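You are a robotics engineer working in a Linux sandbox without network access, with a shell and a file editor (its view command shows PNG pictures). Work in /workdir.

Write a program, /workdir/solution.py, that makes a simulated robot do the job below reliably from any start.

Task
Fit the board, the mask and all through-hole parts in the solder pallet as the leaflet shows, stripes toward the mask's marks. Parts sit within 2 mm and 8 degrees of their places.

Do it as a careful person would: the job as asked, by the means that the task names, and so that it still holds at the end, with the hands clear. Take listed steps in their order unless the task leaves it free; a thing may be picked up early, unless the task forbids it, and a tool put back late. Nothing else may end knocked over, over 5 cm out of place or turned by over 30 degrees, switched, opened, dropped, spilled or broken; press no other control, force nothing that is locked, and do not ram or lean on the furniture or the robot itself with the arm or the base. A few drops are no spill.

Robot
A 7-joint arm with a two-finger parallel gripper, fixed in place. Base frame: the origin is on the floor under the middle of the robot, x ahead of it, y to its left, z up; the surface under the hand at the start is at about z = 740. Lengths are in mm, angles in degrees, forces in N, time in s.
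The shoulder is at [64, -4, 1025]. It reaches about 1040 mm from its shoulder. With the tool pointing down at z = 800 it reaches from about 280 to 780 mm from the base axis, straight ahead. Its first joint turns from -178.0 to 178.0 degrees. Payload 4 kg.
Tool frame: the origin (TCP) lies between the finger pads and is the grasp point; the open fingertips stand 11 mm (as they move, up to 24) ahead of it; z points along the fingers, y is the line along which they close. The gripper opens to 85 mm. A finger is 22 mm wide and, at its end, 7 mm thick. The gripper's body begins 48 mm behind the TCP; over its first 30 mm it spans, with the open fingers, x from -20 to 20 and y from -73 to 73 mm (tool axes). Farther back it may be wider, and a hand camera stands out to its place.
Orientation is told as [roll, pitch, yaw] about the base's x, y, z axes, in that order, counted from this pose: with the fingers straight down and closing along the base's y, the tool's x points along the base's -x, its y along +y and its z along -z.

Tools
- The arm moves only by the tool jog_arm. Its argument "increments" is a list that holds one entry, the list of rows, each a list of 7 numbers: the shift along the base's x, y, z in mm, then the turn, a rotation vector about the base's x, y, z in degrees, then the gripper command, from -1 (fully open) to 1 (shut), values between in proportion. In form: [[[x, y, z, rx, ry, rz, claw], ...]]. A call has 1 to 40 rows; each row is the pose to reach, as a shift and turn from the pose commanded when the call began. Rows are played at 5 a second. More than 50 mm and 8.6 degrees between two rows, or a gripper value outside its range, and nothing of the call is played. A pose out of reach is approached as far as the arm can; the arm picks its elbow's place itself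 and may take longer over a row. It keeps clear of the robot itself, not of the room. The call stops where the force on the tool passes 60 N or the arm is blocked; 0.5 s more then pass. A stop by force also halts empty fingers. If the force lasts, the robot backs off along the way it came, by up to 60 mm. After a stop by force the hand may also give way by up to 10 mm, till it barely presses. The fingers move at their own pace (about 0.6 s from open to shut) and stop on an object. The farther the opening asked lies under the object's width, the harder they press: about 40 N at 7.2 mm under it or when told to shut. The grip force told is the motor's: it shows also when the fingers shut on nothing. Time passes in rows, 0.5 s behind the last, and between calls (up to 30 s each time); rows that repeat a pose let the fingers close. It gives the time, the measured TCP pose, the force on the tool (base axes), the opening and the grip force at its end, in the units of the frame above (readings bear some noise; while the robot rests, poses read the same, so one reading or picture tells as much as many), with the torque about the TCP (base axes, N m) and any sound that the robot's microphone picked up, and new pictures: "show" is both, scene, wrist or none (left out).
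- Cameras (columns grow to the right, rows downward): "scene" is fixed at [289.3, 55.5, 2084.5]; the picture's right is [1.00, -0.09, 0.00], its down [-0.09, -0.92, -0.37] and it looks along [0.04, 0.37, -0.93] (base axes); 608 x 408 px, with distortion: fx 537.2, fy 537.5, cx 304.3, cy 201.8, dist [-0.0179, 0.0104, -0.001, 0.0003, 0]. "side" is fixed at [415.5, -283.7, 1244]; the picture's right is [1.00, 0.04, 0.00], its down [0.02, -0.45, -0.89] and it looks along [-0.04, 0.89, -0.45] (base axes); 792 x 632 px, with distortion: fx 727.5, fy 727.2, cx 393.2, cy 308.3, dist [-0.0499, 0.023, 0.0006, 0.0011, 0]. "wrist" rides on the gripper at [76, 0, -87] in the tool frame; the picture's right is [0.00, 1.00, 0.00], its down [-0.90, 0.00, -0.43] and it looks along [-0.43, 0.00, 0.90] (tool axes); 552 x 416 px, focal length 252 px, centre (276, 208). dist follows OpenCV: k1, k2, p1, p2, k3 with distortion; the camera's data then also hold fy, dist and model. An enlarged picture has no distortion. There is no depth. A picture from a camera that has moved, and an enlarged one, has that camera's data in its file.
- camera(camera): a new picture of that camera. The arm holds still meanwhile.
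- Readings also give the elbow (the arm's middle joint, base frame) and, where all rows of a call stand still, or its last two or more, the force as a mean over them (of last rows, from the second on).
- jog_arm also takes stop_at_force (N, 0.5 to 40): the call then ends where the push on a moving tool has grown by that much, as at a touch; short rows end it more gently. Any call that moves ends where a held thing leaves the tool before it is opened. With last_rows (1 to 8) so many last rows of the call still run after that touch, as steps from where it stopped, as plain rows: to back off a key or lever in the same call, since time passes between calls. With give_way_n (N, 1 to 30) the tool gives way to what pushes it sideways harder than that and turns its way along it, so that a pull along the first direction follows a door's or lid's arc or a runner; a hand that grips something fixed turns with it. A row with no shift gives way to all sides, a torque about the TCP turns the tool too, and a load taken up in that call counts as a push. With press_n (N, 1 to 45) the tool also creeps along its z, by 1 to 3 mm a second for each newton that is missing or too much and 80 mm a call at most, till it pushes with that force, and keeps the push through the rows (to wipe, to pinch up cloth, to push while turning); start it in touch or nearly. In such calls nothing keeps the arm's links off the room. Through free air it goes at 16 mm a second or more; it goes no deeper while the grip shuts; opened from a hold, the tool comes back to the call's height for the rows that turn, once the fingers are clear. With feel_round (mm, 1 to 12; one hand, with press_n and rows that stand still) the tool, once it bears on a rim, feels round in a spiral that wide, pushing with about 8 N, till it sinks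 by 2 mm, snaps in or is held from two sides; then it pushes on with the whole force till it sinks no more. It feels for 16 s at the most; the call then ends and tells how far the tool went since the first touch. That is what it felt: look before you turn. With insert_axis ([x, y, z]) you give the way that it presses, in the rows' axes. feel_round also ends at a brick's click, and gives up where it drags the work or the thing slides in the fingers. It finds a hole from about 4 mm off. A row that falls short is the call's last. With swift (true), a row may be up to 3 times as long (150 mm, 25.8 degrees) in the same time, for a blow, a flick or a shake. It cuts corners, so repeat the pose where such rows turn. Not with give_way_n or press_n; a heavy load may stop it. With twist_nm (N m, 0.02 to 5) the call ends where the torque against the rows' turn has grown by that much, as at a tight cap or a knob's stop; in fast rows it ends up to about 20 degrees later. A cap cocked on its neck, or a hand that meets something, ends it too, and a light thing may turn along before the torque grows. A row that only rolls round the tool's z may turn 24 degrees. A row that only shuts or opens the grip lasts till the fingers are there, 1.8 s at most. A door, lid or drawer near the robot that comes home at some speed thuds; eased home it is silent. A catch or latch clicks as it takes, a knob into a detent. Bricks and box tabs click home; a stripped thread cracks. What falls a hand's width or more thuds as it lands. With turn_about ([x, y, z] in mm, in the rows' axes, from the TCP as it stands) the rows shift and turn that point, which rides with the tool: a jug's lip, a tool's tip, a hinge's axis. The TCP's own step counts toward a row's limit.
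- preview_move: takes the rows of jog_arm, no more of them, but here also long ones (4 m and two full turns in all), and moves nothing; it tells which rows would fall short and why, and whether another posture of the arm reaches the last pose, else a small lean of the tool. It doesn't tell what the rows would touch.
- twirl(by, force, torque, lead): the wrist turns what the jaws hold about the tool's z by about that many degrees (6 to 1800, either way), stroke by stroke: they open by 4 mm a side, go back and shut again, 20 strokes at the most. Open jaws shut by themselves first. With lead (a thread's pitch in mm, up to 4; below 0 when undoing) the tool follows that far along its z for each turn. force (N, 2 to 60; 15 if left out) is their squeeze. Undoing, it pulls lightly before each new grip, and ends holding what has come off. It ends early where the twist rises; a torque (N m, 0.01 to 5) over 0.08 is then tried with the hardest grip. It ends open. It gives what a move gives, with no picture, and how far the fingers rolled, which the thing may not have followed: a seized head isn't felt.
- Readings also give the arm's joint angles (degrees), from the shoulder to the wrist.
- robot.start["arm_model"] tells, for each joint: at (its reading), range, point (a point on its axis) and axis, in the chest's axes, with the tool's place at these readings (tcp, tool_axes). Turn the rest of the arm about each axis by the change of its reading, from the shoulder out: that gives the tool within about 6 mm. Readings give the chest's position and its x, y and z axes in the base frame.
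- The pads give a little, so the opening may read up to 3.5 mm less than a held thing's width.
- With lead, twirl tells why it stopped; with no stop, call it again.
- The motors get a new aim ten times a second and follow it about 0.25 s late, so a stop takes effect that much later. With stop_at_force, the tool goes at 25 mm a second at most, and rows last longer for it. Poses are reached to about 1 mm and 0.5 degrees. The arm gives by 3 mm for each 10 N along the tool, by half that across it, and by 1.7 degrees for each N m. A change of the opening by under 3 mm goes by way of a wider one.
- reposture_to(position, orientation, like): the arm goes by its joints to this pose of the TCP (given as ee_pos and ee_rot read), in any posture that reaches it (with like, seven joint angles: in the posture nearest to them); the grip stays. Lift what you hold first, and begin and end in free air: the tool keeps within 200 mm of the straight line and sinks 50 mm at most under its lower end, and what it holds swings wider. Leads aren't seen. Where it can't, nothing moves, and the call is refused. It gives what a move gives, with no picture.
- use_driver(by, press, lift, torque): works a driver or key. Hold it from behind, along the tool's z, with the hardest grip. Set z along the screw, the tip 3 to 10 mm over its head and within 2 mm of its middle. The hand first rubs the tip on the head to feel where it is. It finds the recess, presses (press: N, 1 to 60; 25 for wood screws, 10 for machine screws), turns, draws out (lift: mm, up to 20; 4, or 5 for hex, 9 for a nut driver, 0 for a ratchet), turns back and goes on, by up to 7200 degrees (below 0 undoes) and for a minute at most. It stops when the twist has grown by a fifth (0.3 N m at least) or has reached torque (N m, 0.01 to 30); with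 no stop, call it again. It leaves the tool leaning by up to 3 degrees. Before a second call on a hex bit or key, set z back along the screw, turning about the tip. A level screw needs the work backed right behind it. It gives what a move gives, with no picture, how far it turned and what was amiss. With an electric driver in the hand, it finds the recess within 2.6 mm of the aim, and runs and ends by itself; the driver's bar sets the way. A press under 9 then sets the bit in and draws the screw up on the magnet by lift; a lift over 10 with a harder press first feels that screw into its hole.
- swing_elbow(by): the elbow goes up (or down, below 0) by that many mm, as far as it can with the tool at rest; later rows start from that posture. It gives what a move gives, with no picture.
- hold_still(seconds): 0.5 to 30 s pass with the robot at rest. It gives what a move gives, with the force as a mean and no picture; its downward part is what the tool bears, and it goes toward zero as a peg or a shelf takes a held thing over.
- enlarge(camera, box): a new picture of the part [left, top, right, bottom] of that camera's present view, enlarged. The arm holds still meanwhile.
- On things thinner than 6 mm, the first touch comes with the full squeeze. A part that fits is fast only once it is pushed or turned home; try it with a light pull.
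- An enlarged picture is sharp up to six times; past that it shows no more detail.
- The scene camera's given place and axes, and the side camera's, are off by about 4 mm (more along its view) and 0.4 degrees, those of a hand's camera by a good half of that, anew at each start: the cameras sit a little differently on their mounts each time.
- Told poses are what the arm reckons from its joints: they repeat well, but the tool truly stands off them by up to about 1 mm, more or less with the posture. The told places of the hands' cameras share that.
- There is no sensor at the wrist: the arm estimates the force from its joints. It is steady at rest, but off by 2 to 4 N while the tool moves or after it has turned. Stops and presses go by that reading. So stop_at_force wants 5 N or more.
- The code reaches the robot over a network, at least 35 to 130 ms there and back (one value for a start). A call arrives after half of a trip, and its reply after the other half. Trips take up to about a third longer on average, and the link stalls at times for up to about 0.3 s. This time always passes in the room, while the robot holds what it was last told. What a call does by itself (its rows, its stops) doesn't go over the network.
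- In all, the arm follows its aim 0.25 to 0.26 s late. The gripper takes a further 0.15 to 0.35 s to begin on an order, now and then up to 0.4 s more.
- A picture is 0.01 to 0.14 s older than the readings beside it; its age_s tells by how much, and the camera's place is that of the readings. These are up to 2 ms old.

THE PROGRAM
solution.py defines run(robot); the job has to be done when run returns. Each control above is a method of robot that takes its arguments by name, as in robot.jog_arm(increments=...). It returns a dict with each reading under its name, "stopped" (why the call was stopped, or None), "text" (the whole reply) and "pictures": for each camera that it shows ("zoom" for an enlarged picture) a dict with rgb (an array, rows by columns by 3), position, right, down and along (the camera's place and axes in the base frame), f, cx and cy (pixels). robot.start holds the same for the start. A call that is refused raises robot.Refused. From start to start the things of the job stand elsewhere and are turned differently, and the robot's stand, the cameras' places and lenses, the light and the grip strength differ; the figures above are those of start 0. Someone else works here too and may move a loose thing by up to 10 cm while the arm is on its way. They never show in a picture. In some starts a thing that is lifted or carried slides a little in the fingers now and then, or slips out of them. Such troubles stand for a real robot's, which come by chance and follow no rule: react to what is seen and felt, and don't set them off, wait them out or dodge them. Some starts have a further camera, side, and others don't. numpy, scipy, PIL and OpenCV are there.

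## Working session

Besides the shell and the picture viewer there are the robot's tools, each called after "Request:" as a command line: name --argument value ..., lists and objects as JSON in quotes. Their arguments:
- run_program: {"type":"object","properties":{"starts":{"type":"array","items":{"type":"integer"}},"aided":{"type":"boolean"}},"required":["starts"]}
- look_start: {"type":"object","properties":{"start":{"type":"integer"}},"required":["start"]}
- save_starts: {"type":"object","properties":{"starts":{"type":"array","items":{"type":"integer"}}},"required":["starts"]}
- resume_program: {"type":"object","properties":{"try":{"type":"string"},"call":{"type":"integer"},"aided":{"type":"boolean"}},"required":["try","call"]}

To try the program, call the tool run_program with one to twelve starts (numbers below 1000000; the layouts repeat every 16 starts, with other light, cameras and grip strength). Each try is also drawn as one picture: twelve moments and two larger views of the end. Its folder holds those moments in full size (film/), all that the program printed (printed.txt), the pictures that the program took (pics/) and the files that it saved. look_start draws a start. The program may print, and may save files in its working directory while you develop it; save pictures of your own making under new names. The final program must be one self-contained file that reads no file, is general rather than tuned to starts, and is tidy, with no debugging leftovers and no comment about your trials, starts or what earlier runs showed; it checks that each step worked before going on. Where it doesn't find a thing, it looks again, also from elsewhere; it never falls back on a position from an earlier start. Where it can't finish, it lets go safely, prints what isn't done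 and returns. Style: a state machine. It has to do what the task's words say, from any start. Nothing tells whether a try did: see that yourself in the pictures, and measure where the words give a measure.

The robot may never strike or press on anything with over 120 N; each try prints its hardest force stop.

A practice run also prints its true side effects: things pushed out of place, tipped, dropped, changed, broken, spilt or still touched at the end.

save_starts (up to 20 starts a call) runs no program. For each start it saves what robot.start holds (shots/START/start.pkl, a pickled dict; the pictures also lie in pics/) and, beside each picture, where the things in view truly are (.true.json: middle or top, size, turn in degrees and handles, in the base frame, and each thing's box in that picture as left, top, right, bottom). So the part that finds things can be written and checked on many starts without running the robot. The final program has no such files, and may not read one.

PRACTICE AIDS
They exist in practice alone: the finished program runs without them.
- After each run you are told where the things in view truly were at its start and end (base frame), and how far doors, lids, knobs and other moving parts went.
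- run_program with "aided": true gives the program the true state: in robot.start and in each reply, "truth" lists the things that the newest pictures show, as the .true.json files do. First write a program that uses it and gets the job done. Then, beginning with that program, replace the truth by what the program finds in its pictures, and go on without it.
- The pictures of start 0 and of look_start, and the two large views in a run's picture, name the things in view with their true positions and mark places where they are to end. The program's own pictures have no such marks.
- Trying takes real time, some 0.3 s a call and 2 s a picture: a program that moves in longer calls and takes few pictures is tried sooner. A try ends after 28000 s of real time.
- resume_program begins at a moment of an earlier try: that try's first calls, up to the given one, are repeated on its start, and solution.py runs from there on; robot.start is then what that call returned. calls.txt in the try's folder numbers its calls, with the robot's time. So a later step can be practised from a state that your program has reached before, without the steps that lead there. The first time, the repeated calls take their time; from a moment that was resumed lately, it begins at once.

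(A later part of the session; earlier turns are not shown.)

```bash
cd /workdir && cat src/a_geometry.py src/b_shapes.py
```

```text
"""Fits the power board, its placing mask and the through-hole parts in the solder pallet.

Lengths are in mm and angles in degrees. A pose is a 4 x 4 matrix. A thing's own frame has its
origin in the middle of its underside, x along its length and z up.
"""
from collections import Counter
from dataclasses import dataclass
from functools import lru_cache
from itertools import product

import cv2
import numpy as np
from scipy.optimize import least_squares
from scipy.spatial.transform import Rotation

# ---------------------------------------------------------------- poses

X, Y, Z = np.eye(3)


def pose(shift=(0, 0, 0), turn=(0, 0, 0)):
    m = np.eye(4)
    m[:3, :3] = cv2.Rodrigues(np.radians(np.asarray(turn, float)))[0]
    m[:3, 3] = shift
    return m


def inverse(m):
    return np.linalg.inv(m)


def apply(m, points):
    return np.asarray(points, float) @ m[:3, :3].T + m[:3, 3]


def turn_of(m):
    return Rotation.from_matrix(m[:3, :3]).as_rotvec(degrees=True)


def yaw_of(m):
    return np.degrees(np.arctan2(m[1, 0] - m[0, 1], m[0, 0] + m[1, 1]))


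def tilt_of(m):
    return np.degrees(np.arccos(np.clip(m[2, 2], -1, 1)))


def levelled(m, z=None):
    return pose((m[0, 3], m[1, 3], m[2, 3] if z is None else z), yaw_of(m) * Z)


def raised(m, by):
    return pose(by * Z) @ m


def turned(m, turn, about):
    """The pose turned about a point; both are told in the frame that the pose is told in."""
    return pose(about, turn) @ pose(-np.asarray(about)) @ m


def between(a, b, part):
    return pose(part * (b - a)[:3, 3]) @ a @ pose(turn=part * turn_of(inverse(a) @ b))


def apart(a, b):
    """Distance and angle between two poses."""
    return norm(a[:3, 3] - b[:3, 3]), norm(turn_of(inverse(a) @ b))


def wrapped(angle, period=360):
    return (angle + period / 2) % period - period / 2


def norm(v):
    return np.linalg.norm(v, axis=-1)


def unit(v):
    return v / np.maximum(norm(v), 1e-9)[..., None]


def dot(a, b):
    return (a * b).sum(-1)


def heading(angle):
    a = np.radians(np.asarray(angle, float))
    return np.stack([np.cos(a), np.sin(a), 0 * a], -1)


def bearing(v):
    return np.degrees(np.arctan2(v[1], v[0]))


def spread(half, step):
    n = int(round(half / step))
    return np.arange(-n, n + 1) * float(step)


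def lattice(*axes):
    return np.stack(np.meshgrid(*axes, indexing="ij"), -1).reshape(-1, len(axes))


# ---------------------------------------------------------------- what the things look like

BENCH, WHITE, BLACK, SLATE = (105, 140, 180), (228, 226, 224), (38, 38, 40), (72, 72, 76)
GREEN, BEIGE, YELLOW, RED = (60, 145, 105), (222, 188, 122), (222, 186, 45), (232, 90, 60)
BLUE, PURPLE, GREY, COPPER = (52, 105, 165), (92, 48, 118), (135, 137, 140), (115, 78, 35)
METAL = (175, 175, 175)


class Shape:
    """A thing's edges, coloured surface spots and solids, in its own frame.

    An edge sample holds: point, tangent, the direction midway between its two faces' normals,
    half the angle between these, the radius of its rounding, and its weight as a crease.
    """

    def __init__(self, size, colour, step):
        self.size, self.colour = np.array(size, float), colour
        self.middle = self.size[2] / 2 * Z
        self.step = step
        self.edges = np.zeros((0, 12))
        self.spots = np.zeros((0, 9))
        self.solids = []
        self.plan, self.cargo = [], []
        self.handle = None
        self.pins = np.zeros((0, 3))
        self.stripe = None
        self.round = False
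        self.wobble, self.chamfer = 0.3, 0

    def add_edges(self, points, tangents, outward, half, radius, crease):
        n = len(points)
        columns = [np.broadcast_to(v, (n, 3)) for v in (points, tangents, outward)]
        rest = np.tile([np.radians(half), radius, crease], (n, 1))
        self.edges = np.vstack([self.edges, np.hstack(columns + [rest])])

    def add_spots(self, points, normals, colour):
        columns = [np.broadcast_to(v, (len(points), 3)) for v in (points, normals, colour)]
        self.spots = np.vstack([self.spots, np.hstack(columns)])

    def line(self, a, b, outward, half=0, radius=0, crease=1):
        a, b = np.array(a, float), np.array(b, float)
        n = max(1, int(round(norm(b - a) / self.step)))
        points = a + (b - a) * ((np.arange(n) + 0.75) / (n + 0.5))[:, None]
        self.add_edges(points, unit(b - a), unit(outward), half, radius, crease)

    def circle(self, x, y, z, r, slope=90, half=0, radius=0, crease=1):
        n = max(8, int(2 * np.pi * r / self.step))
        out = heading(np.arange(n) * 360 / n)
        outward = out * np.cos(np.radians(slope)) + Z * np.sin(np.radians(slope))
        self.add_edges((x, y, z) + r * out, np.cross(Z, out), outward, half, radius, crease)

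    def frame(self, x, y, z, length, width, slope=90, half=0, crease=1):
        for out in (X, Y, -X, -Y):
            middle = (x, y, z) + out * (length / 2, width / 2, 0)
            along = np.cross(Z, out) * (length / 2, width / 2, 0)
            outward = out * np.cos(np.radians(slope)) + Z * np.sin(np.radians(slope))
            self.line(middle - along, middle + along, outward, half, 0, crease)

    def patch(self, middle, size):
        counts = np.maximum(1, np.round(np.array(size) / (2 * self.step))).astype(int)
        return middle + lattice(*[((np.arange(n) + 1) / (n + 1) - 0.5) * s
                                  for n, s in zip(counts, size)])

    def erase(self, x, y, z, length, width):
        inside = abs(self.spots[:, :3] - (x, y, z)) < (length / 2 + 1, width / 2 + 1, 1)
        self.spots = self.spots[~inside.all(1)]

    def mark(self, x, y, z, length, width, colour):
        self.frame(x, y, z, length, width)
        self.erase(x, y, z, length, width)
        points = self.patch((x, y, z), (length, width, 0))
        self.add_spots(points, Z, colour)
        self.plan.append((x, y, length, width, False, colour))
        return points, colour

    def block(self, x, y, z, size, colour, radius=0, crease=0.4, feet=True):
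        half = np.array(size) / 2
        middle = np.array([x, y, z + half[2]])
        for i, j, k in ((0, 1, 2), (1, 2, 0), (2, 0, 1)):
            along, u, v = np.eye(3)[[i, j, k]]
            for s, t in product((-1, 1), repeat=2):
                out = s * u + t * v
                if feet or out[2] >= 0:
                    at, run = middle + out * (half - radius), along * (half - radius)
                    self.line(at - run, at + run, out, 45, radius, crease)
            for s in (-1, 1):
                self.add_spots(self.patch(middle + s * along * half, (u + v) * size), s * along, colour)
        self.solids.append((middle, half, False))
        self.plan.append((x, y, size[0], size[1], False, colour))
        return self.solids[-1]

    def pinned(self, places):
        self.pins = np.array([(x, y, -PIN) for x, y in places])
        for end, out in product(self.pins, (X, Y, -X, -Y)):
            self.line(end + PIN * Z, end, out, 45, 0.5, 0)
        return self

    def skin(self, step):
        """Points all over the solids and at the pins' ends."""
        points = [self.pins]
        for middle, half, is_round in self.solids:
            cube = lattice(*[np.linspace(-1, 1, min(int(2 * h / step) + 2, 12)) for h in half])
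            cube = cube[abs(cube).max(1) == 1]
            if is_round:
                cube[:, :2] /= np.maximum(norm(cube[:, :2]), 1)[:, None]
            points.append(middle + half * cube)
        return np.vstack(points)

    @staticmethod
    def colour_from_above(x, y, plan):
        image = np.empty(x.shape + (3,), np.float32)
        image[:] = BENCH
        for cx, cy, length, width, is_round, colour in plan:
            u, v = abs(x - cx) / (length / 2), abs(y - cy) / (width / 2)
            image[(np.hypot(u, v) if is_round else np.maximum(u, v)) < 1] = colour
        return image

    def top_view(self, pixel, margin=14):
        """The thing on the bench, seen from above: rows run along y, columns along x."""
        cells = 2 * np.ceil((self.size[:2] / 2 + margin) / pixel).astype(int) + 1
        x, y = np.meshgrid(*[(np.arange(3 * n) - (3 * n - 1) / 2) * pixel / 3 for n in cells])
        image = self.colour_from_above(x, y, self.plan + self.cargo)
        return cv2.resize(image, tuple(map(int, cells)), interpolation=cv2.INTER_AREA)

    def distance(self, points):
        """How far these points lie outside the solids (below zero: inside)."""
        nearest = np.full(points.shape[:-1], np.inf)
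        for middle, half, is_round in self.solids:
            d = abs(points - middle)
            d = np.stack([norm(d[..., :2]), d[..., 2]], -1) - half[1:] if is_round else d - half
            nearest = np.minimum(nearest, norm(np.maximum(d, 0)) + np.minimum(d.max(-1), 0))
        return nearest

    def hides(self, points, eye, margin):
        """Which of the points lie behind a solid, grown by the margin, as seen from the eye."""
        hidden = np.zeros(len(points), bool)
        ray = eye - points + 1e-9
        for middle, half, is_round in self.solids:
            start, grown = points - middle + self.chamfer * Z, np.maximum(half + margin, 0.05)
            a, b = (-grown - start) / ray, (grown - start) / ray
            enter, leave = np.minimum(a, b).max(1), np.maximum(a, b).min(1)
            if is_round:
                speed = dot(ray[:, :2], ray[:, :2])
                nearest = -dot(start[:, :2], ray[:, :2]) / speed
                miss = norm(start[:, :2] + nearest[:, None] * ray[:, :2])
                chord = np.sqrt(np.maximum(grown[0] ** 2 - miss ** 2, 0) / speed)
                enter, leave = np.maximum(enter, nearest - chord), np.minimum(leave, nearest + chord)
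            hidden |= np.maximum(enter, 0) < np.minimum(leave, 1)
        return hidden


BENCH_HEIGHT = 740.0
CLEAR = BENCH_HEIGHT + 56
PIN = 3.8
PALLET_TOP, BOARD_TOP, MASK_TOP, TRAY_TOP, GUIDES = 10.0, 1.6, 8.0, 9.0, 13.5
HEAT_SINK = (-32, 8)

# The leaflet's steps 4 to 10: kind of part, its slot in the tray, its window in the mask.
LEAFLET = [
    ("transformer", (-79, 72), (-78, 48)),
    ("large capacitor", (-79, 18), (-22, 48)),
    ("large capacitor", (-25, 18), (24, 48)),
    ("large capacitor", (29, 18), (70, 48)),
    ("purple capacitor", (41, 72), (54, 8)),
    ("purple capacitor", (83, 72), (88, 8)),
    ("ring choke", (-11, 72), (-80, 8)),
    ("film capacitor", (81, 18), (-84, -25)),
    ("film capacitor", (81, -24), (-42, -25)),
    ("relay", (-79, -24), (0, -25)),
    ("relay", (-25, -24), (84, -25)),
    ("relay", (29, -24), (42, -25)),
    ("screw terminal", (-79, -64), (-42, -59)),
    ("screw terminal", (-25, -64), (0, -59)),
    ("screw terminal", (29, -64), (42, -59)),
]


def box_part(size, colour, radius):
    shape = Shape(size, colour, 1.2)
    shape.handle = shape.block(0, 0, 0, size, colour, radius, 0.15)
    return shape


def transformer():
    shape = box_part((41, 35, 30), BLUE, 1.5)
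    shape.stripe = shape.mark(0, 8.1, 30.1, 34.4, 13.3, WHITE)
    return shape.pinned([(-15, -12.5), (15, -12.5), (-10, 12.5), (10, 12.5)])


def relay():
    shape = box_part((29, 15, 22), BLACK, 0.8)
    shape.erase(2, 0, 22, 18, 8)
    shape.stripe = shape.mark(-11, 0, 22.1, 4.4, 13.3, WHITE)
    return shape.pinned(product((-12, 12), (-4, 4)))


def screw_terminal():
    shape = box_part((23, 13, 20), GREY, 0.8)
    shape.erase(0, 1, 20, 22, 4)
    shape.stripe = shape.mark(0, -4.9, 20.2, 22.7, 2.4, RED)
    for x in (-7.6, 0, 7.6):
        shape.circle(x, 1.4, 20.5, 2.5, crease=0.3)
        shape.frame(x, 1.4, 20.5, 4.5, 0.8, crease=0.5)
        entry = (x, -6.5, 12.2) + np.array([X + Z, X - Z, -X - Z, Z - X]) * (2.3, 0, 3.2)
        for a, b in zip(entry, np.roll(entry, 1, 0)):
            shape.line(a, b, -Y, crease=0.7)
        shape.spots[(abs(shape.spots[:, :3] - entry.mean(0)) < (2.3, 0.1, 3.2)).all(1), 6:] = BLACK
    return shape.pinned([(-7.6, 0), (0, 0), (7.6, 0)])


def film_capacitor():
    shape = box_part((26, 12, 21), YELLOW, 1.2)
    for x, y in product((-11.6, 11.6), (-4.9, 4.9)):
        shape.circle(x, y, 0, 0.8, -90)
    return shape.pinned([(-10, 0), (10, 0)])


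def capacitor(radius, height, lid, colour, pitch):
    shape = Shape((2 * radius, 2 * radius, height), colour, 1.2)
    shape.round, shape.lid = True, lid
    shape.handle = (shape.middle, shape.size / 2, True)
    shape.solids.append(shape.handle)
    shape.circle(0, 0, height - 1.6, radius - 1.6, 45, 45, 1.6, 0)
    shape.circle(0, 0, 1.6, radius - 1.6, -45, 45, 1.6, 0)
    shape.circle(0, 0, 3.6, radius, 0, crease=0.2)
    shape.circle(0, 0, height + 0.1, lid)
    for out in (X, Y, -X, -Y):
        shape.line(4 * Z, (height - 2) * Z, out, 45, radius, 0)
    for angle in range(0, 360, 20):
        out, shade = heading(angle), WHITE if abs(angle - 180) < 30 else colour
        shape.add_spots(radius * out + np.linspace(2.5, height - 2.5, 11)[:, None] * Z, out, shade)
        shape.add_spots([0.8 * radius * out, 0.45 * radius * out], -Z, colour)
        shape.add_spots([(lid + 1.2) * out + height * Z], Z, shade)
        shape.add_spots([0.7 * lid * heading(angle + 7) + height * Z], Z, METAL)
    return shape.pinned([(-pitch / 2, 0), (pitch / 2, 0)])


def ring_choke():
    shape = Shape((30, 18, 33.5), COPPER, 1.2)
    shape.block(0, 0, 0, (29.7, 17.8, 8.8), BLACK, 0.8)
    hub = 19.2 * Z
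    out = heading(np.arange(-40, 221, 10))[:, [0, 2, 1]]
    bare = (abs(out[:, 0]) < 0.3)[:, None]
    for side, (ways, radius) in product((Y, -Y), ((out[bare[:, 0]], 3.8), (out[~bare[:, 0]], 4.8))):
        shape.add_edges(hub + 10 * ways, np.cross(Y, ways), unit(ways + side), 45, radius, 0)
    for normal in (out, unit(out + Y), unit(out - Y), Y, -Y):
        shape.add_spots(hub + 10 * out + 4.5 * normal, normal, np.where(bare, (55, 115, 65), COPPER))
    shape.solids += [(hub, np.array(half), False) for half in ((14, 3, 4), (10, 4.5, 10), (4, 3, 14))]
    shape.handle, shape.wobble = (15 * Z, np.array([14.4, 5, 7]), False), 4
    return shape.pinned(product((-10, 10), (-6, 6)))


PARTS = {
    "transformer": transformer(),
    "large capacitor": capacitor(12.5, 36, 9.55, BLACK, 10),
    "purple capacitor": capacitor(9, 28, 6.05, PURPLE, 7.5),
    "ring choke": ring_choke(),
    "film capacitor": film_capacitor(),
    "relay": relay(),
    "screw terminal": screw_terminal(),
}


def pallet():
    shape = Shape((270, 190, PALLET_TOP), SLATE, 2.5)
    top = PALLET_TOP
    shape.plan += [(0, 0, 270, 190, False, SLATE), (0, 3, 196, 132, False, BENCH),
                   (0, -89, 90, 7, False, GREY)]
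    shape.frame(0, 3, top, 195.8, 131.8, 135, 45, 0.7)
    shape.stripe = shape.mark(-100.2, -89, top, 34.8, 8.4, YELLOW)
    for s, inner in ((-1, 63), (1, 69)):
        shape.line((-120, 95 * s, top), (120, 95 * s, top), s * Y + Z, 45, 0, 0)
        shape.solids.append((np.array([0, s * (95 + inner) / 2, top / 2]),
                             np.array([135, (95 - inner) / 2, top / 2]), False))
        shape.solids.append((np.array([116.5 * s, 0, top / 2]), np.array([18.5, 95, top / 2]), False))
        shape.block(129.2 * s, 0, top, (9.6, 187, 9.2), WHITE, 0.5, 0, feet=False)
        for t in (-1, 1):
            x, y, z = 117.3 * s, 82.3 * t, top + GUIDES
            shape.line((x, 54 * t, z), (x, 75 * t, z), s * X + Z, 45, 0, 0)
            shape.line((88 * s, y, z), (x, y, z), t * Y + Z, 45, 0, 0)
            for cx, cy, length, width in ((113.8, 64.3, 7, 22), (102.6, 78.8, 29.4, 7)):
                shape.plan.append((cx * s, cy * t, length, width, False, WHITE))
                shape.solids.append((np.array([cx * s, cy * t, top + GUIDES / 2]),
                                     np.array([length, width, GUIDES]) / 2, False))
    return shape


def board():
    shape = Shape((220, 150, BOARD_TOP), GREEN, 2.5)
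    shape.block(0, 0, 0, shape.size, GREEN, 0, 0.5, feet=False)
    shape.stripe = shape.mark(-90, -67.5, BOARD_TOP + 0.1, 13, 9, YELLOW)
    for fin in spread(14, 14 / 3):
        for side in (-1, 1):
            for a, b in ((-8, -2.5), (2.5, 8)):
                x = HEAT_SINK[0] + fin + side
                shape.line((x, HEAT_SINK[1] + a, 27.6), (x, HEAT_SINK[1] + b, 27.6), Z + side * X, 45, 0, 0)
    shape.handle = (np.array([*HEAT_SINK, 14.6]), np.array([15, 8, 13]), False)
    shape.solids.append(shape.handle)
    shape.plan.append((*HEAT_SINK, 30, 16, False, METAL))
    return shape


def mask():
    shape = Shape((220, 150, MASK_TOP), BEIGE, 2.5)
    top, shape.chamfer = MASK_TOP, 2
    shape.block(0, 0, 0, shape.size, BEIGE, 0, 0.5, feet=False)
    shape.plan.append((*HEAT_SINK, 34, 20, False, BENCH))
    for kind, _, (x, y) in LEAFLET:
        part = PARTS[kind]
        length, width = part.size[:2]
        shape.plan.append((x, y, length, width, part.round, BENCH))
        shape.erase(x, y, top, length + 5, width + 5)
        if part.round:
            shape.circle(x, y, top, length / 2 + 2.3, crease=0.6)
        else:
            shape.frame(x, y, top, length + 4.6, width + 4.6, crease=0.6)
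        if part.round or kind == "relay":
            shape.mark(x - length / 2 - 4.6, y, top + 0.1, 3.2, 9.2, WHITE)
        if kind == "screw terminal":
            shape.mark(x, -70.4, top + 0.1, 21, 3, RED)
    shape.handle = shape.block(12, 8, top, (30, 11, 20), BLACK, 1.5, 0, feet=False)
    return shape


def tray():
    shape = Shape((230, 210, TRAY_TOP), WHITE, 2.5)
    shape.block(0, 0, 0, shape.size, WHITE, 0, 0.7, feet=False)
    for kind, (x, y), _ in LEAFLET:
        part = PARTS[kind]
        shape.cargo.append((x, y, *part.size[:2] + 4, part.round, (part.spots[:, 6:].mean(0) + WHITE) / 2))
    return shape


PLATES = {"pallet": pallet(), "board": board(), "mask": mask(), "tray": tray()}


def clearance(points, obstacles):
    """The smallest gap between these points and the bench or an obstacle, given as (shape, pose)."""
    gap = points[:, 2].min() - BENCH_HEIGHT
    points = points[points[:, 2] < CLEAR + 15]
    for shape, at in obstacles:
        near = points[norm(points - apply(at, shape.middle)) < norm(shape.size) / 2 + 10]
        if len(near):
            gap = min(gap, shape.distance(apply(inverse(at), near)).min())
    return gap


# ---------------------------------------------------------------- the hand

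OPEN = 85.0
DOWN = np.diag([-1.0, 1, -1, 1])
CAMERA_BODY = ((66, -16, -120), (104, 16, -88))


def fingertip(opening):
    """How far the fingertips stand ahead of the TCP."""
    return np.sqrt(57.15 ** 2 - (opening / 2 - 5.3) ** 2) - 32.6


@lru_cache(None)
def hand_shape(opening, *extras):
    """The gripper as boxes in the tool frame."""
    tip, y = fingertip(opening), opening / 2
    boxes = [((-20, -40, -100), (20, 40, -49)), ((-38, -38, -300), (38, 38, -98)),
             ((-54, -22, -124), (-30, 22, -82)), *extras]
    for s in (-1, 1):
        for half, inner, outer, front, back in ((11, 0, 7, 0, 38), (7.5, 7, 12.3, 6.5, 9), (7.5, 7, 13.4, 9, 40),
                                                (14, 0, 14, 39, 58), (14, 14, 32, 44, 60), (20, -5, 42, 60, 80)):
            boxes.append(((-half, s * (y + inner), tip - back), (half, s * min(y + outer, 76), tip - front)))
        boxes.append(((-14, s * 20, -90), (14, s * 74, -55)))
    shape = Shape((0, 0, 0), BLACK, 1)
    shape.solids = [((a + b) / 2, abs(a - b) / 2, False) for a, b in np.array(boxes, float)]
    return shape


@lru_cache(None)
def hand_skin(opening):
    return hand_shape(opening, CAMERA_BODY).skin(3.5)
```

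```bash
cd /workdir && cat src/c_vision.py
```

```text
# ---------------------------------------------------------------- pictures


def toned(rgb):
    """Colours on a scale where brightness and colour cast come down to an offset."""
    return np.log(np.asarray(rgb, np.float32) + 30)


def vivid(tones):
    """Tones in which the hue counts for more than the brightness."""
    return tones - 0.65 * tones.mean(-1, keepdims=True)


def camera_pose(picture):
    m = np.eye(4)
    axes = np.array([picture[k] for k in ("right", "down", "along")], float).T
    m[:3, :3] = Rotation.from_matrix(axes).as_matrix()
    m[:3, 3] = picture["position"]
    return m


def lookup(image, pixels):
    flat = pixels.reshape(-1, 2).astype(np.float32)
    grid = np.pad(flat, ((0, -len(flat) % 512), (0, 0))).reshape(-1, 512, 2)
    values = cv2.remap(image, grid, None, cv2.INTER_LINEAR, borderMode=cv2.BORDER_REPLICATE)
    return values.reshape(grid.size // 2, -1)[:len(flat)].reshape(pixels.shape[:-1] + (-1,))


class View:
    """A picture with its camera's pose and the things, as (shape, pose), that may hide others."""

    def __init__(self, picture, camera, screens=()):
        self.camera, self.screens = camera, list(screens)
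        self.eye = camera[:3, 3]
        self.focal = np.array([picture["f"], picture.get("fy", picture["f"])], float)
        self.centre = np.array([picture["cx"], picture["cy"]]) - 0.5
        smooth = cv2.GaussianBlur(np.asarray(picture["rgb"], np.float32), (0, 0), 0.8)
        self.tone = toned(smooth)
        self.limits = np.array(self.tone.shape[1::-1])
        self.slopes = [cv2.Scharr(smooth, -1, *order, scale=1 / 32) for order in ((1, 0), (0, 1))]
        self.faint = max(0.6, 2.5 * float(np.median(norm(self.slopes[0][::3, ::3]))))

    def project(self, points):
        seen = (points - self.eye) @ self.camera[:3, :3]
        return self.centre + self.focal * seen[..., :2] / np.maximum(seen[..., 2:], 1)

    def scale(self, point):
        """Pixels per mm at this point."""
        return self.focal[0] / max((point - self.eye) @ self.camera[:3, 2], 20)

    def shows(self, points, others=()):
        pixels = self.project(points)
        shown = ((pixels > 2) & (pixels < self.limits - 3)).all(-1)
        for shape, at in [*self.screens, *others]:
            back = inverse(at)
            shown[shown] = ~shape.hides(apply(back, points[shown]), apply(back, self.eye), 0.4)
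        return shown

    def colours(self, points):
        return lookup(self.tone, self.project(points))

    def outline(self, shape, at):
        """The edge points that a shape turns to the camera, in its own frame; their picture normals and weights."""
        edges = shape.edges
        points, tangents, outward, (half, radius, crease) = edges[:, :3], edges[:, 3:6], edges[:, 6:9], edges[:, 9:].T
        eye = apply(inverse(at), self.eye)
        ray = unit(eye - points)
        side = np.cross(tangents, ray)
        angle = np.arccos(np.clip(dot(ray, outward) / np.maximum(norm(side), 1e-6), -1, 1))
        rim = abs(angle - np.pi / 2) < half
        weights = np.where(rim, 1, np.where(angle + half < np.radians(80), crease, 0)) * (norm(side) > 0.25)
        side = unit(side) * np.sign(dot(side, outward))[:, None]
        points = points + radius[:, None] * np.where(rim[:, None], side, outward)
        keep = np.flatnonzero(weights > 0)
        keep = keep[~shape.hides(points[keep], eye, -0.7)]
        points, tangents = points[keep], tangents[keep]
        run = unit(self.project(apply(at, points + 0.1 * tangents)) - self.project(apply(at, points)))
        return points, run[:, ::-1] * (-1, 1), weights[keep]

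    def contour(self, shape, at, others=()):
        """The part of the outline that nothing hides."""
        points, normals, weights = self.outline(shape, at)
        shown = self.shows(apply(at, points), others)
        return points[shown], normals[shown], weights[shown]

    def contrast(self, pixels, normals):
        """How fast the colour changes across and along edges that have these normals."""
        gx, gy = (lookup(slope, pixels) for slope in self.slopes)
        nx, ny = normals[..., :1].astype(np.float32), normals[..., 1:].astype(np.float32)
        return norm(gx * nx + gy * ny), norm(gy * nx - gx * ny)

    def nearest_edges(self, pixels, normals, reach):
        """The offset to the likeliest edge along each normal, and how well that edge shows."""
        steps = spread(max(reach, 2.5), 0.5)
        across, along = self.contrast(pixels[:, None] + steps[:, None] * normals[:, None], normals[:, None])
        before, here, after = across[:, :-2], across[:, 1:-1], across[:, 2:]
        peak = (here >= before) & (here > after) & (here > 2 * along[:, 1:-1]) & (here > self.faint)
        merit = peak * np.sqrt(here) * np.exp(-1.5 * (steps[1:-1] / steps[-1]) ** 2)
        rows, best = np.arange(len(pixels)), merit.argmax(1) + 1
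        a, b, c = (across[rows, np.clip(best + k, 0, len(steps) - 1)] for k in (-2, 0, 2))
        fine = np.clip(0.5 * (a - c) / np.minimum(a - 2 * b + c, -1e-6), -0.5, 0.5)
        return steps[best] + fine, (merit.max(1) > 0) * b / (b + 1.5 * self.faint)

    def surface(self, shape, at, others=()):
        """The colours seen at the shape's visible spots, and those expected there."""
        points, normals = shape.spots[:, :3], shape.spots[:, 3:6]
        eye = apply(inverse(at), self.eye)
        keep = np.flatnonzero(dot(unit(eye - points), normals) > 0.3)
        keep = keep[~shape.hides(points[keep], eye, -0.7)]
        keep = keep[self.shows(apply(at, points[keep]), others)]
        if not len(keep):
            return np.zeros((2, 0, 3))
        return self.colours(apply(at, points[keep])), toned(shape.spots[keep, 6:])

    def likeness(self, shape, at, others=()):
        """How well the colours seen on the shape agree with its own, up to 1."""
        seen, expected = self.surface(shape, at, others)
        return (1 / (1 + (norm(vivid(seen - expected)) / 0.45) ** 4)).sum() / (len(seen) + 1)


def match_plate(view, shape, around, half, yaws, pixel):
    """Searches a square of the bench for a flat thing; gives its pose and the match, up to 1."""
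    template = vivid(toned(shape.top_view(pixel)))
    rows, columns = template.shape[:2]
    xs = spread(half + columns // 2 * pixel, pixel)
    ys = spread(half + rows // 2 * pixel, pixel)
    radius = np.hypot(xs[-1], ys[-1])
    span = spread(radius, pixel / 2)
    ground = lattice(span, span, [shape.size[2]]) + around
    plan = vivid(view.colours(ground)).reshape(len(span), len(span), 3)
    coarse = ground.reshape(len(span), len(span), 3)[::4, ::4]
    shown = view.shows(coarse.reshape(-1, 3)).reshape(coarse.shape[:2])
    if not shown.any():
        return pose(around), 0
    shown = np.kron(shown, np.ones((4, 4), bool))[:len(span), :len(span)]
    plan[~shown] = plan[shown].mean(0)
    plan = cv2.GaussianBlur(plan, (0, 0), 0.8)
    cells = lattice(ys, xs, [0])[:, [1, 0, 2]]
    best = pose(around), -1
    for yaw in yaws:
        where = (apply(pose(turn=yaw * Z), cells)[:, 1::-1] - span[0]) / (pixel / 2)
        image = lookup(plan, where).reshape(len(ys), len(xs), 3)
        _, score, _, (u, v) = cv2.minMaxLoc(cv2.matchTemplate(image, template, cv2.TM_CCOEFF_NORMED))
        if score > best[1]:
            best = pose(around, yaw * Z) @ pose((xs[u + columns // 2], ys[v + rows // 2], 0)), score
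    return best


def fit(views, shape, guess, freedom, reaches, others=(), axes=None, prior=None):
    """Draws a shape's edges onto those in the views; gives its pose and the share that matches.

    freedom holds the likely errors of the prior (the guess, if none is given): three shifts of
    the shape's middle and three turns, along the given axes or those of the base.
    """
    axes = np.eye(3) if axes is None else axes[:3, :3]
    prior = guess if prior is None else prior
    stiffness = np.kron(np.eye(2), axes.T) / np.array(freedom, float)[:, None]
    stiffness = stiffness.T @ stiffness
    at, share = guess, 0
    for reach in reaches:
        middle = apply(at, shape.middle)
        jacobians, offsets, weights, expected, slacks = [], [], [], [], []
        for view in views:
            points, normals, weight = view.contour(shape, at, others)
            if len(points) < 8:
                continue
            points, scale = apply(at, points), view.scale(middle)
            pixels = view.project(points)
            offset, strength = view.nearest_edges(pixels, normals, reach * scale)
            pull = np.stack([dot(view.project(points + 0.01 * e) - pixels, normals) for e in (X, Y, Z)], 1) / 0.01
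            jacobians.append(np.hstack([pull, np.radians(np.cross(points - middle, pull))]) / scale)
            offsets.append(offset / scale)
            weights.append(weight * strength)
            expected.append(weight)
            slacks.append(np.full(len(points), 0.28 + 0.7 / scale))
        if not jacobians:
            return at, 0
        jacobian, offset, weight, expected, slack = map(np.concatenate, (jacobians, offsets, weights, expected, slacks))
        strain = np.r_[middle - apply(prior, shape.middle), turn_of(at @ inverse(prior))]
        step = np.zeros(6)
        for tolerance in np.array([1, 0.7, 0.5, 0.35, 0.3, 0.3]) * reach:
            misfit = (offset - jacobian @ step) / np.maximum(tolerance, 0.6 * slack)
            trust = weight / (1 + misfit ** 2) ** 2 / (1.25 * slack) ** 2
            step = np.linalg.solve((jacobian.T * trust) @ jacobian + stiffness,
                                   (jacobian.T * trust) @ offset - stiffness @ strain)
        at = pose(step[:3]) @ turned(at, step[3:], middle)
        share = expected[(weight > 0) & (abs(offset - jacobian @ step) < slack)].sum() / expected.sum()
    return at, share


def best_poses(views, shape, poses, shifts, others, count):
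    """Tries each pose at each shift and gives those whose edges show best."""
    ranked = []
    for at in poses:
        score, expected = np.zeros(len(shifts)), 10
        for view in views:
            points, normals, weights = view.contour(shape, at, others)
            some = slice(None, None, len(points) // 120 + 1)
            if len(points):
                pixels = view.project(apply(at, points[some]) + shifts[:, None])
                across, along = view.contrast(pixels, normals[some])
                score += np.maximum(across - 1.5 * along, 0) / (across + 3 * view.faint) @ weights[some]
                expected += weights[some].sum()
        ranked.append((score.max() / expected, pose(shifts[score.argmax()]) @ at))
    return [at for _, at in sorted(ranked, key=lambda entry: -entry[0])[:count]]


def can_turned(view, shape, at, others=()):
    """A capacitor's pose, turned about its axis to the stripe on its rim and the cross on its lid."""
    top, angles = shape.size[2] * Z, np.arange(360)
    rim = apply(at, top + (shape.lid + 1) * heading(angles))
    shown = view.shows(rim, others)
    if shown.mean() < 0.7 or unit(view.eye - apply(at, top)) @ at[:3, 2] < 0.2:
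        return None
    light = view.colours(rim)[:, 1]
    light = np.where(shown, light - np.median(light[shown]), 0)
    lit = (abs(wrapped(angles[:, None] - angles)) <= 32) @ np.minimum(light, 0.6 * light.max()) / 65
    if lit.max() < 0.12:
        return None
    turns = angles[lit.argmax()] - 180 + spread(15, 0.5)
    arms = heading(turns[:, None, None] + 90 * np.arange(4)[:, None]) * np.linspace(2, 0.65 * shape.lid, 8)[:, None]
    cross = view.colours(apply(at, top + arms)).mean((1, 2, 3))
    dark = np.maximum((cross.min() + cross.max()) / 2 - cross, 1e-6)
    return at @ pose(turn=np.average(turns, weights=dark) * Z)


def stripe_turned(view, shape, at, others=()):
    """A part's pose, turned to where its stripe shows; None if the stripe doesn't show."""
    if shape.round:
        return can_turned(view, shape, at, others)
    if shape.stripe is None:
        return at
    points, colour = shape.stripe
    flipped = at @ pose(turn=180 * Z)
    shown = view.shows(apply(at, points), others) & view.shows(apply(flipped, points), others)
    if not shown.any() or unit(view.eye - apply(at, points[0])) @ at[:3, 2] < 0.2:
        return None
    seen = (view.colours(apply(at, points[shown])) - view.colours(apply(flipped, points[shown]))).mean(0)
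    expected = toned(colour) - toned(shape.colour)
    match = seen @ expected / (expected @ expected)
    return at if match > 0.1 else flipped if match < -0.1 else None


def mount_error(sights, shape, guess):
    """The wrist camera's error on its mount, from fits, as (view, pose), of one level thing.

    Also gives the thing's pose and by how much the worst view disagrees.
    """
    marks = []
    for view, at in sights:
        points, normals, _ = view.contour(shape, at)
        marks.append((view, points[::4], normals[::4], view.project(apply(at, points[::4]))))

    def unpacked(x):
        return pose(x[:3], x[3:6]), guess @ pose(x[6:9], x[9] * Z), x[10:].reshape(-1, 3)

    def errors(x):
        error, at, play = unpacked(x)
        out = [x[:6] / (3, 3, 6, 0.4, 0.4, 0.4), x[8:9], play.ravel() / 0.3]
        for (view, points, normals, pixels), shift in zip(marks, play):
            seen = view.camera @ inverse(view.camera @ error) @ pose(shift) @ at
            out.append(dot(view.project(apply(seen, points)) - pixels, normals))
        return np.concatenate(out)

    error, at, play = unpacked(least_squares(errors, np.zeros(10 + 3 * len(marks)), method="lm").x)
    return error, at, norm(play).max()


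# ---------------------------------------------------------------- looking for a thing that has fallen


def local_mean(image, weight, width):
    """The weighted mean of an image around each pixel, over about that many pixels."""
    weight = weight[..., None].astype(np.float32)
    sums = cv2.resize(np.dstack([image * weight, weight]), None, fx=0.25, fy=0.25, interpolation=cv2.INTER_AREA)
    sums = cv2.GaussianBlur(sums, (0, 0), width / 4) + 0.01 * sums.mean((0, 1))
    return cv2.resize(sums[..., :3] / np.maximum(sums[..., 3:], 1e-9), image.shape[1::-1])


def disc(radius):
    return cv2.getStructuringElement(cv2.MORPH_ELLIPSE, (2 * max(round(radius), 1) + 1,) * 2)


def novelty(view, shape, around, others):
    """For every other pixel: how much it differs from the bare bench or plate that should be there
    (from -0.5 to 0.5), and whether the shape could show there at all.
    """
    scale, seen = view.scale(around) / 2, vivid(view.tone[::2, ::2])
    size = norm(shape.size) * scale
    pixels = 2 * np.dstack(np.meshgrid(*map(np.arange, seen.shape[1::-1])))
    rays = np.dstack([(pixels - view.centre) / view.focal, np.ones(seen.shape[:2])]) @ view.camera[:3, :3].T

    def plane(height):
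        return view.eye + rays * (height + 0.6 - view.eye[2]) / np.minimum(rays[..., 2:], -0.05)

    surfaces = [(BENCH, view.shows(plane(BENCH_HEIGHT), others))]
    for plate, at in others:
        if plate in PLATES.values():
            points = plane(at[2, 3] + plate.size[2])
            x, y, _ = np.moveaxis(apply(inverse(at), points), -1, 0)
            bare = (plate.colour_from_above(x, y, plate.plan) == plate.colour).all(-1)
            surfaces.append((plate.colour, bare & view.shows(points, others)))
    strange = np.zeros(seen.shape[:2], np.float32)
    for colour, where in surfaces:
        where = cv2.erode(where.astype(np.uint8), disc(1.5 * scale)) > 0
        like = where & (norm(seen - vivid(toned(colour))) < 0.5)
        if like.sum() > 30:
            usual = np.median(seen[like], 0)
            for limit in (0.18, 0.13, 0.1):
                usual = local_mean(seen, where & (norm(seen - usual) < limit), 0.6 * size)
            strange[where] = 0.5 - 1 / (1 + (norm(seen - usual)[where] / 0.16) ** 4)
    usable = view.shows(plane(BENCH_HEIGHT), [other for other in others if other[0] in PARTS.values()])
    blobs = cv2.morphologyEx((strange > 0).astype(np.uint8), cv2.MORPH_OPEN, disc(3 * scale))
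    _, labels, stats, _ = cv2.connectedComponentsWithStats(blobs)
    return strange * ((labels == 0) | (norm(stats[:, 2:4]) < 2.5 * size)[labels]), usable


class Clues:
    """Coarse maps of what speaks for a shape in a view (above 0) or against it (below 0):
    one for each direction that an edge may have, and one for each of the shape's colours.
    """
    DIRECTIONS, REACH = 12, 20

    def __init__(self, view, shape, around, others):
        self.view, self.shape, size = view, shape, norm(shape.size)
        self.cell = size / 32 * view.scale(around)
        self.spots = np.random.default_rng(0).permutation(shape.spots)[:300]
        colours, self.kinds = np.unique(self.spots[:, 6:], axis=0, return_inverse=True)
        strange, usable = map(self.coarse, novelty(view, shape, around, others))
        maps = []
        for x, y, _ in heading(np.arange(self.DIRECTIONS) * 180 / self.DIRECTIONS):
            across, along = (norm(view.slopes[0] * a + view.slopes[1] * b) for a, b in ((x, y), (-y, x)))
            edge = np.maximum(across - along, 0) / (across + 3 * view.faint)
            maps.append(self.coarse(cv2.dilate(edge, disc(0.8 * self.cell))) - 0.35)
        for colour in vivid(toned(colours)):
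            own = 1 / (1 + (norm(vivid(view.tone) - colour) / 0.4) ** 4) - 0.5
            maps.append(0.6 * strange + 0.4 * self.coarse(own))
        maps = usable * np.array(maps)
        self.haze = cv2.GaussianBlur(maps[self.DIRECTIONS + norm(colours - shape.colour).argmin()], (0, 0), 4)
        padded = np.pad(maps, [(0, 0)] + [(self.REACH, self.REACH)] * 2)
        self.windows = np.lib.stride_tricks.sliding_window_view(padded, (2 * self.REACH + 1,) * 2, (1, 2))

    def coarse(self, image):
        cells = (self.view.limits / self.cell).round().astype(int).tolist()
        return cv2.resize(image.astype(np.float32), cells, interpolation=cv2.INTER_AREA)

    def cells(self, points):
        limits = np.array(self.haze.shape[::-1])
        return np.clip((self.view.project(points) + 0.5) / self.view.limits * limits - 0.5, 0, limits - 1)

    def near(self, points):
        """How much speaks for the shape around these points, whichever way it lies."""
        return lookup(self.haze, self.cells(points))[..., 0] * self.view.shows(points)

    def tally(self, points, kinds, weights):
        u, v = self.cells(points).round().astype(int).T
        return np.tensordot(weights.astype(np.float32), self.windows[kinds, v, u], 1)

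    def by_colours(self, at):
        """What the colours say for the pose, and for it shifted across the picture by up to REACH cells."""
        eye = apply(inverse(at), self.view.eye)
        area = dot(self.spots[:, 3:6], unit(eye - self.spots[:, :3])) * 8 / len(self.spots)
        seen = (area > 0) & ~self.shape.hides(self.spots[:, :3], eye, -1.5)
        return self.tally(apply(at, self.spots[seen, :3]), self.DIRECTIONS + self.kinds[seen], area[seen])

    def by_edges(self, at):
        """The same for the edges."""
        points, normals, weights = self.view.outline(self.shape, at)
        kinds = (bearing(normals.T) / 180 * self.DIRECTIONS).round().astype(int) % self.DIRECTIONS
        return self.tally(apply(at, points), kinds, weights * self.shape.step / (2.8 * norm(self.shape.size)))


def attitudes(shape):
    """The ways a thing may be turned, and how many degrees these lie apart; a plate stays face up."""
    step, steepest = (6, 12) if shape in PLATES.values() else (18, 180)
    turns = []
    for tilt in range(0, steepest + 1, step):
        count = 4 if shape.round else 4 * round(90 * np.sin(np.radians(tilt)) / step)
        for yaw, spin in product(range(0, 360, step * 2 // 3), np.linspace(0, 360, max(count, 1), False)):
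            turns.append(pose(turn=yaw * Z) @ pose(turn=tilt * X) @ pose(turn=spin * Z))
    return turns, step


def voted_poses(clues, shape, place, turns, count, gap):
    """The turns, at least gap degrees apart, that agree best with the clues, each at its best place near this one."""
    size = norm(shape.size)
    shifts = lattice(*[spread(0.6 * size, size / 30)] * 3)
    heights = place[2] + shifts[:, 2]
    shifts = shifts[(norm(shifts) < 0.6 * size) & (heights > BENCH_HEIGHT + min(shape.size) / 2) & (heights < CLEAR + 8)]
    offsets = [(clue.cells(place + shifts) - clue.cells(place)).round().astype(int).T for clue in clues]
    offsets = np.clip(np.array(offsets) + Clues.REACH, 0, 2 * Clues.REACH)
    found, distinct = [], []
    for turn in turns:
        at = pose(place) @ turn @ pose(-shape.middle)
        votes = sum((clue.by_colours(at) + clue.by_edges(at))[v, u] for clue, (u, v) in zip(clues, offsets))
        found.append((votes.max(), pose(shifts[votes.argmax()]) @ at))
    for _, at in sorted(found, key=lambda entry: -entry[0]):
        if len(distinct) < count and all(apart(at, other)[1] > gap for other in distinct):
            distinct.append(at)
    return distinct


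def likely_poses(clues, shape, place):
    """A few poses near a place that agree with the clues: first the place is refined, then the turn."""
    turns, step = attitudes(shape)
    for first in range(3):
        place = apply(voted_poses(clues, shape, place, turns[first::11], 1, 0)[0], shape.middle)
    nudges = lattice(*[spread(step / 3, step / 3)] * 3)
    finer = [pose(turn=nudge) @ pose(turn=turn_of(at))
             for at in voted_poses(clues, shape, place, turns, 24, 0.8 * step) for nudge in nudges]
    return voted_poses(clues, shape, place, finer, 14, 0.6 * step)


def edges_explained(views, shape, at, share, others):
    """A merit that grows with the length of the edges that match and falls with that of the rest."""
    shown = np.mean([view.contour(shape, at, others)[2].sum() for view in views])
    return (share - 0.4) * shown * shape.step / (2.8 * norm(shape.size))


def find_pose(views, shape, place, others, guesses):
    """The pose of a thing that lies anyhow near a place, the share of its edges that match, and a merit."""
    clues = [Clues(view, shape, place, others) for view in views]
    solid = [other for other in others if other[0] is not PLATES["mask"]]
    reaches = np.geomspace(norm(shape.size) / 25 + 1.3, 0.7, 8)

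    def tried(start):
        at, share = fit(views, shape, start, (4, 4, 4, 10, 10, 10), reaches, others)
        sunk = -min(clearance(apply(at, shape.skin(8)), ()), clearance(apply(at, shape.spots[:, :3]), solid))
        support = np.mean([clue.by_colours(at)[Clues.REACH, Clues.REACH] for clue in clues])
        return at, share, edges_explained(views, shape, at, share, others) + support - 0.1 * max(sunk - 1.5, 0)

    def best(starts):
        return max(map(tried, starts), key=lambda result: result[2])

    at = best([*guesses, *likely_poses(clues, shape, place)])[0]
    overs = [pose(turn=angle * X) for angle in ((0,) if shape in PLATES.values() else (0, 180))]
    spins = [pose(turn=spin * Z) for spin in range(0, 360, 45 if shape.round else 180)]
    return best(at @ pose(shape.middle) @ over @ spin @ pose(-shape.middle) for over in overs for spin in spins)
```

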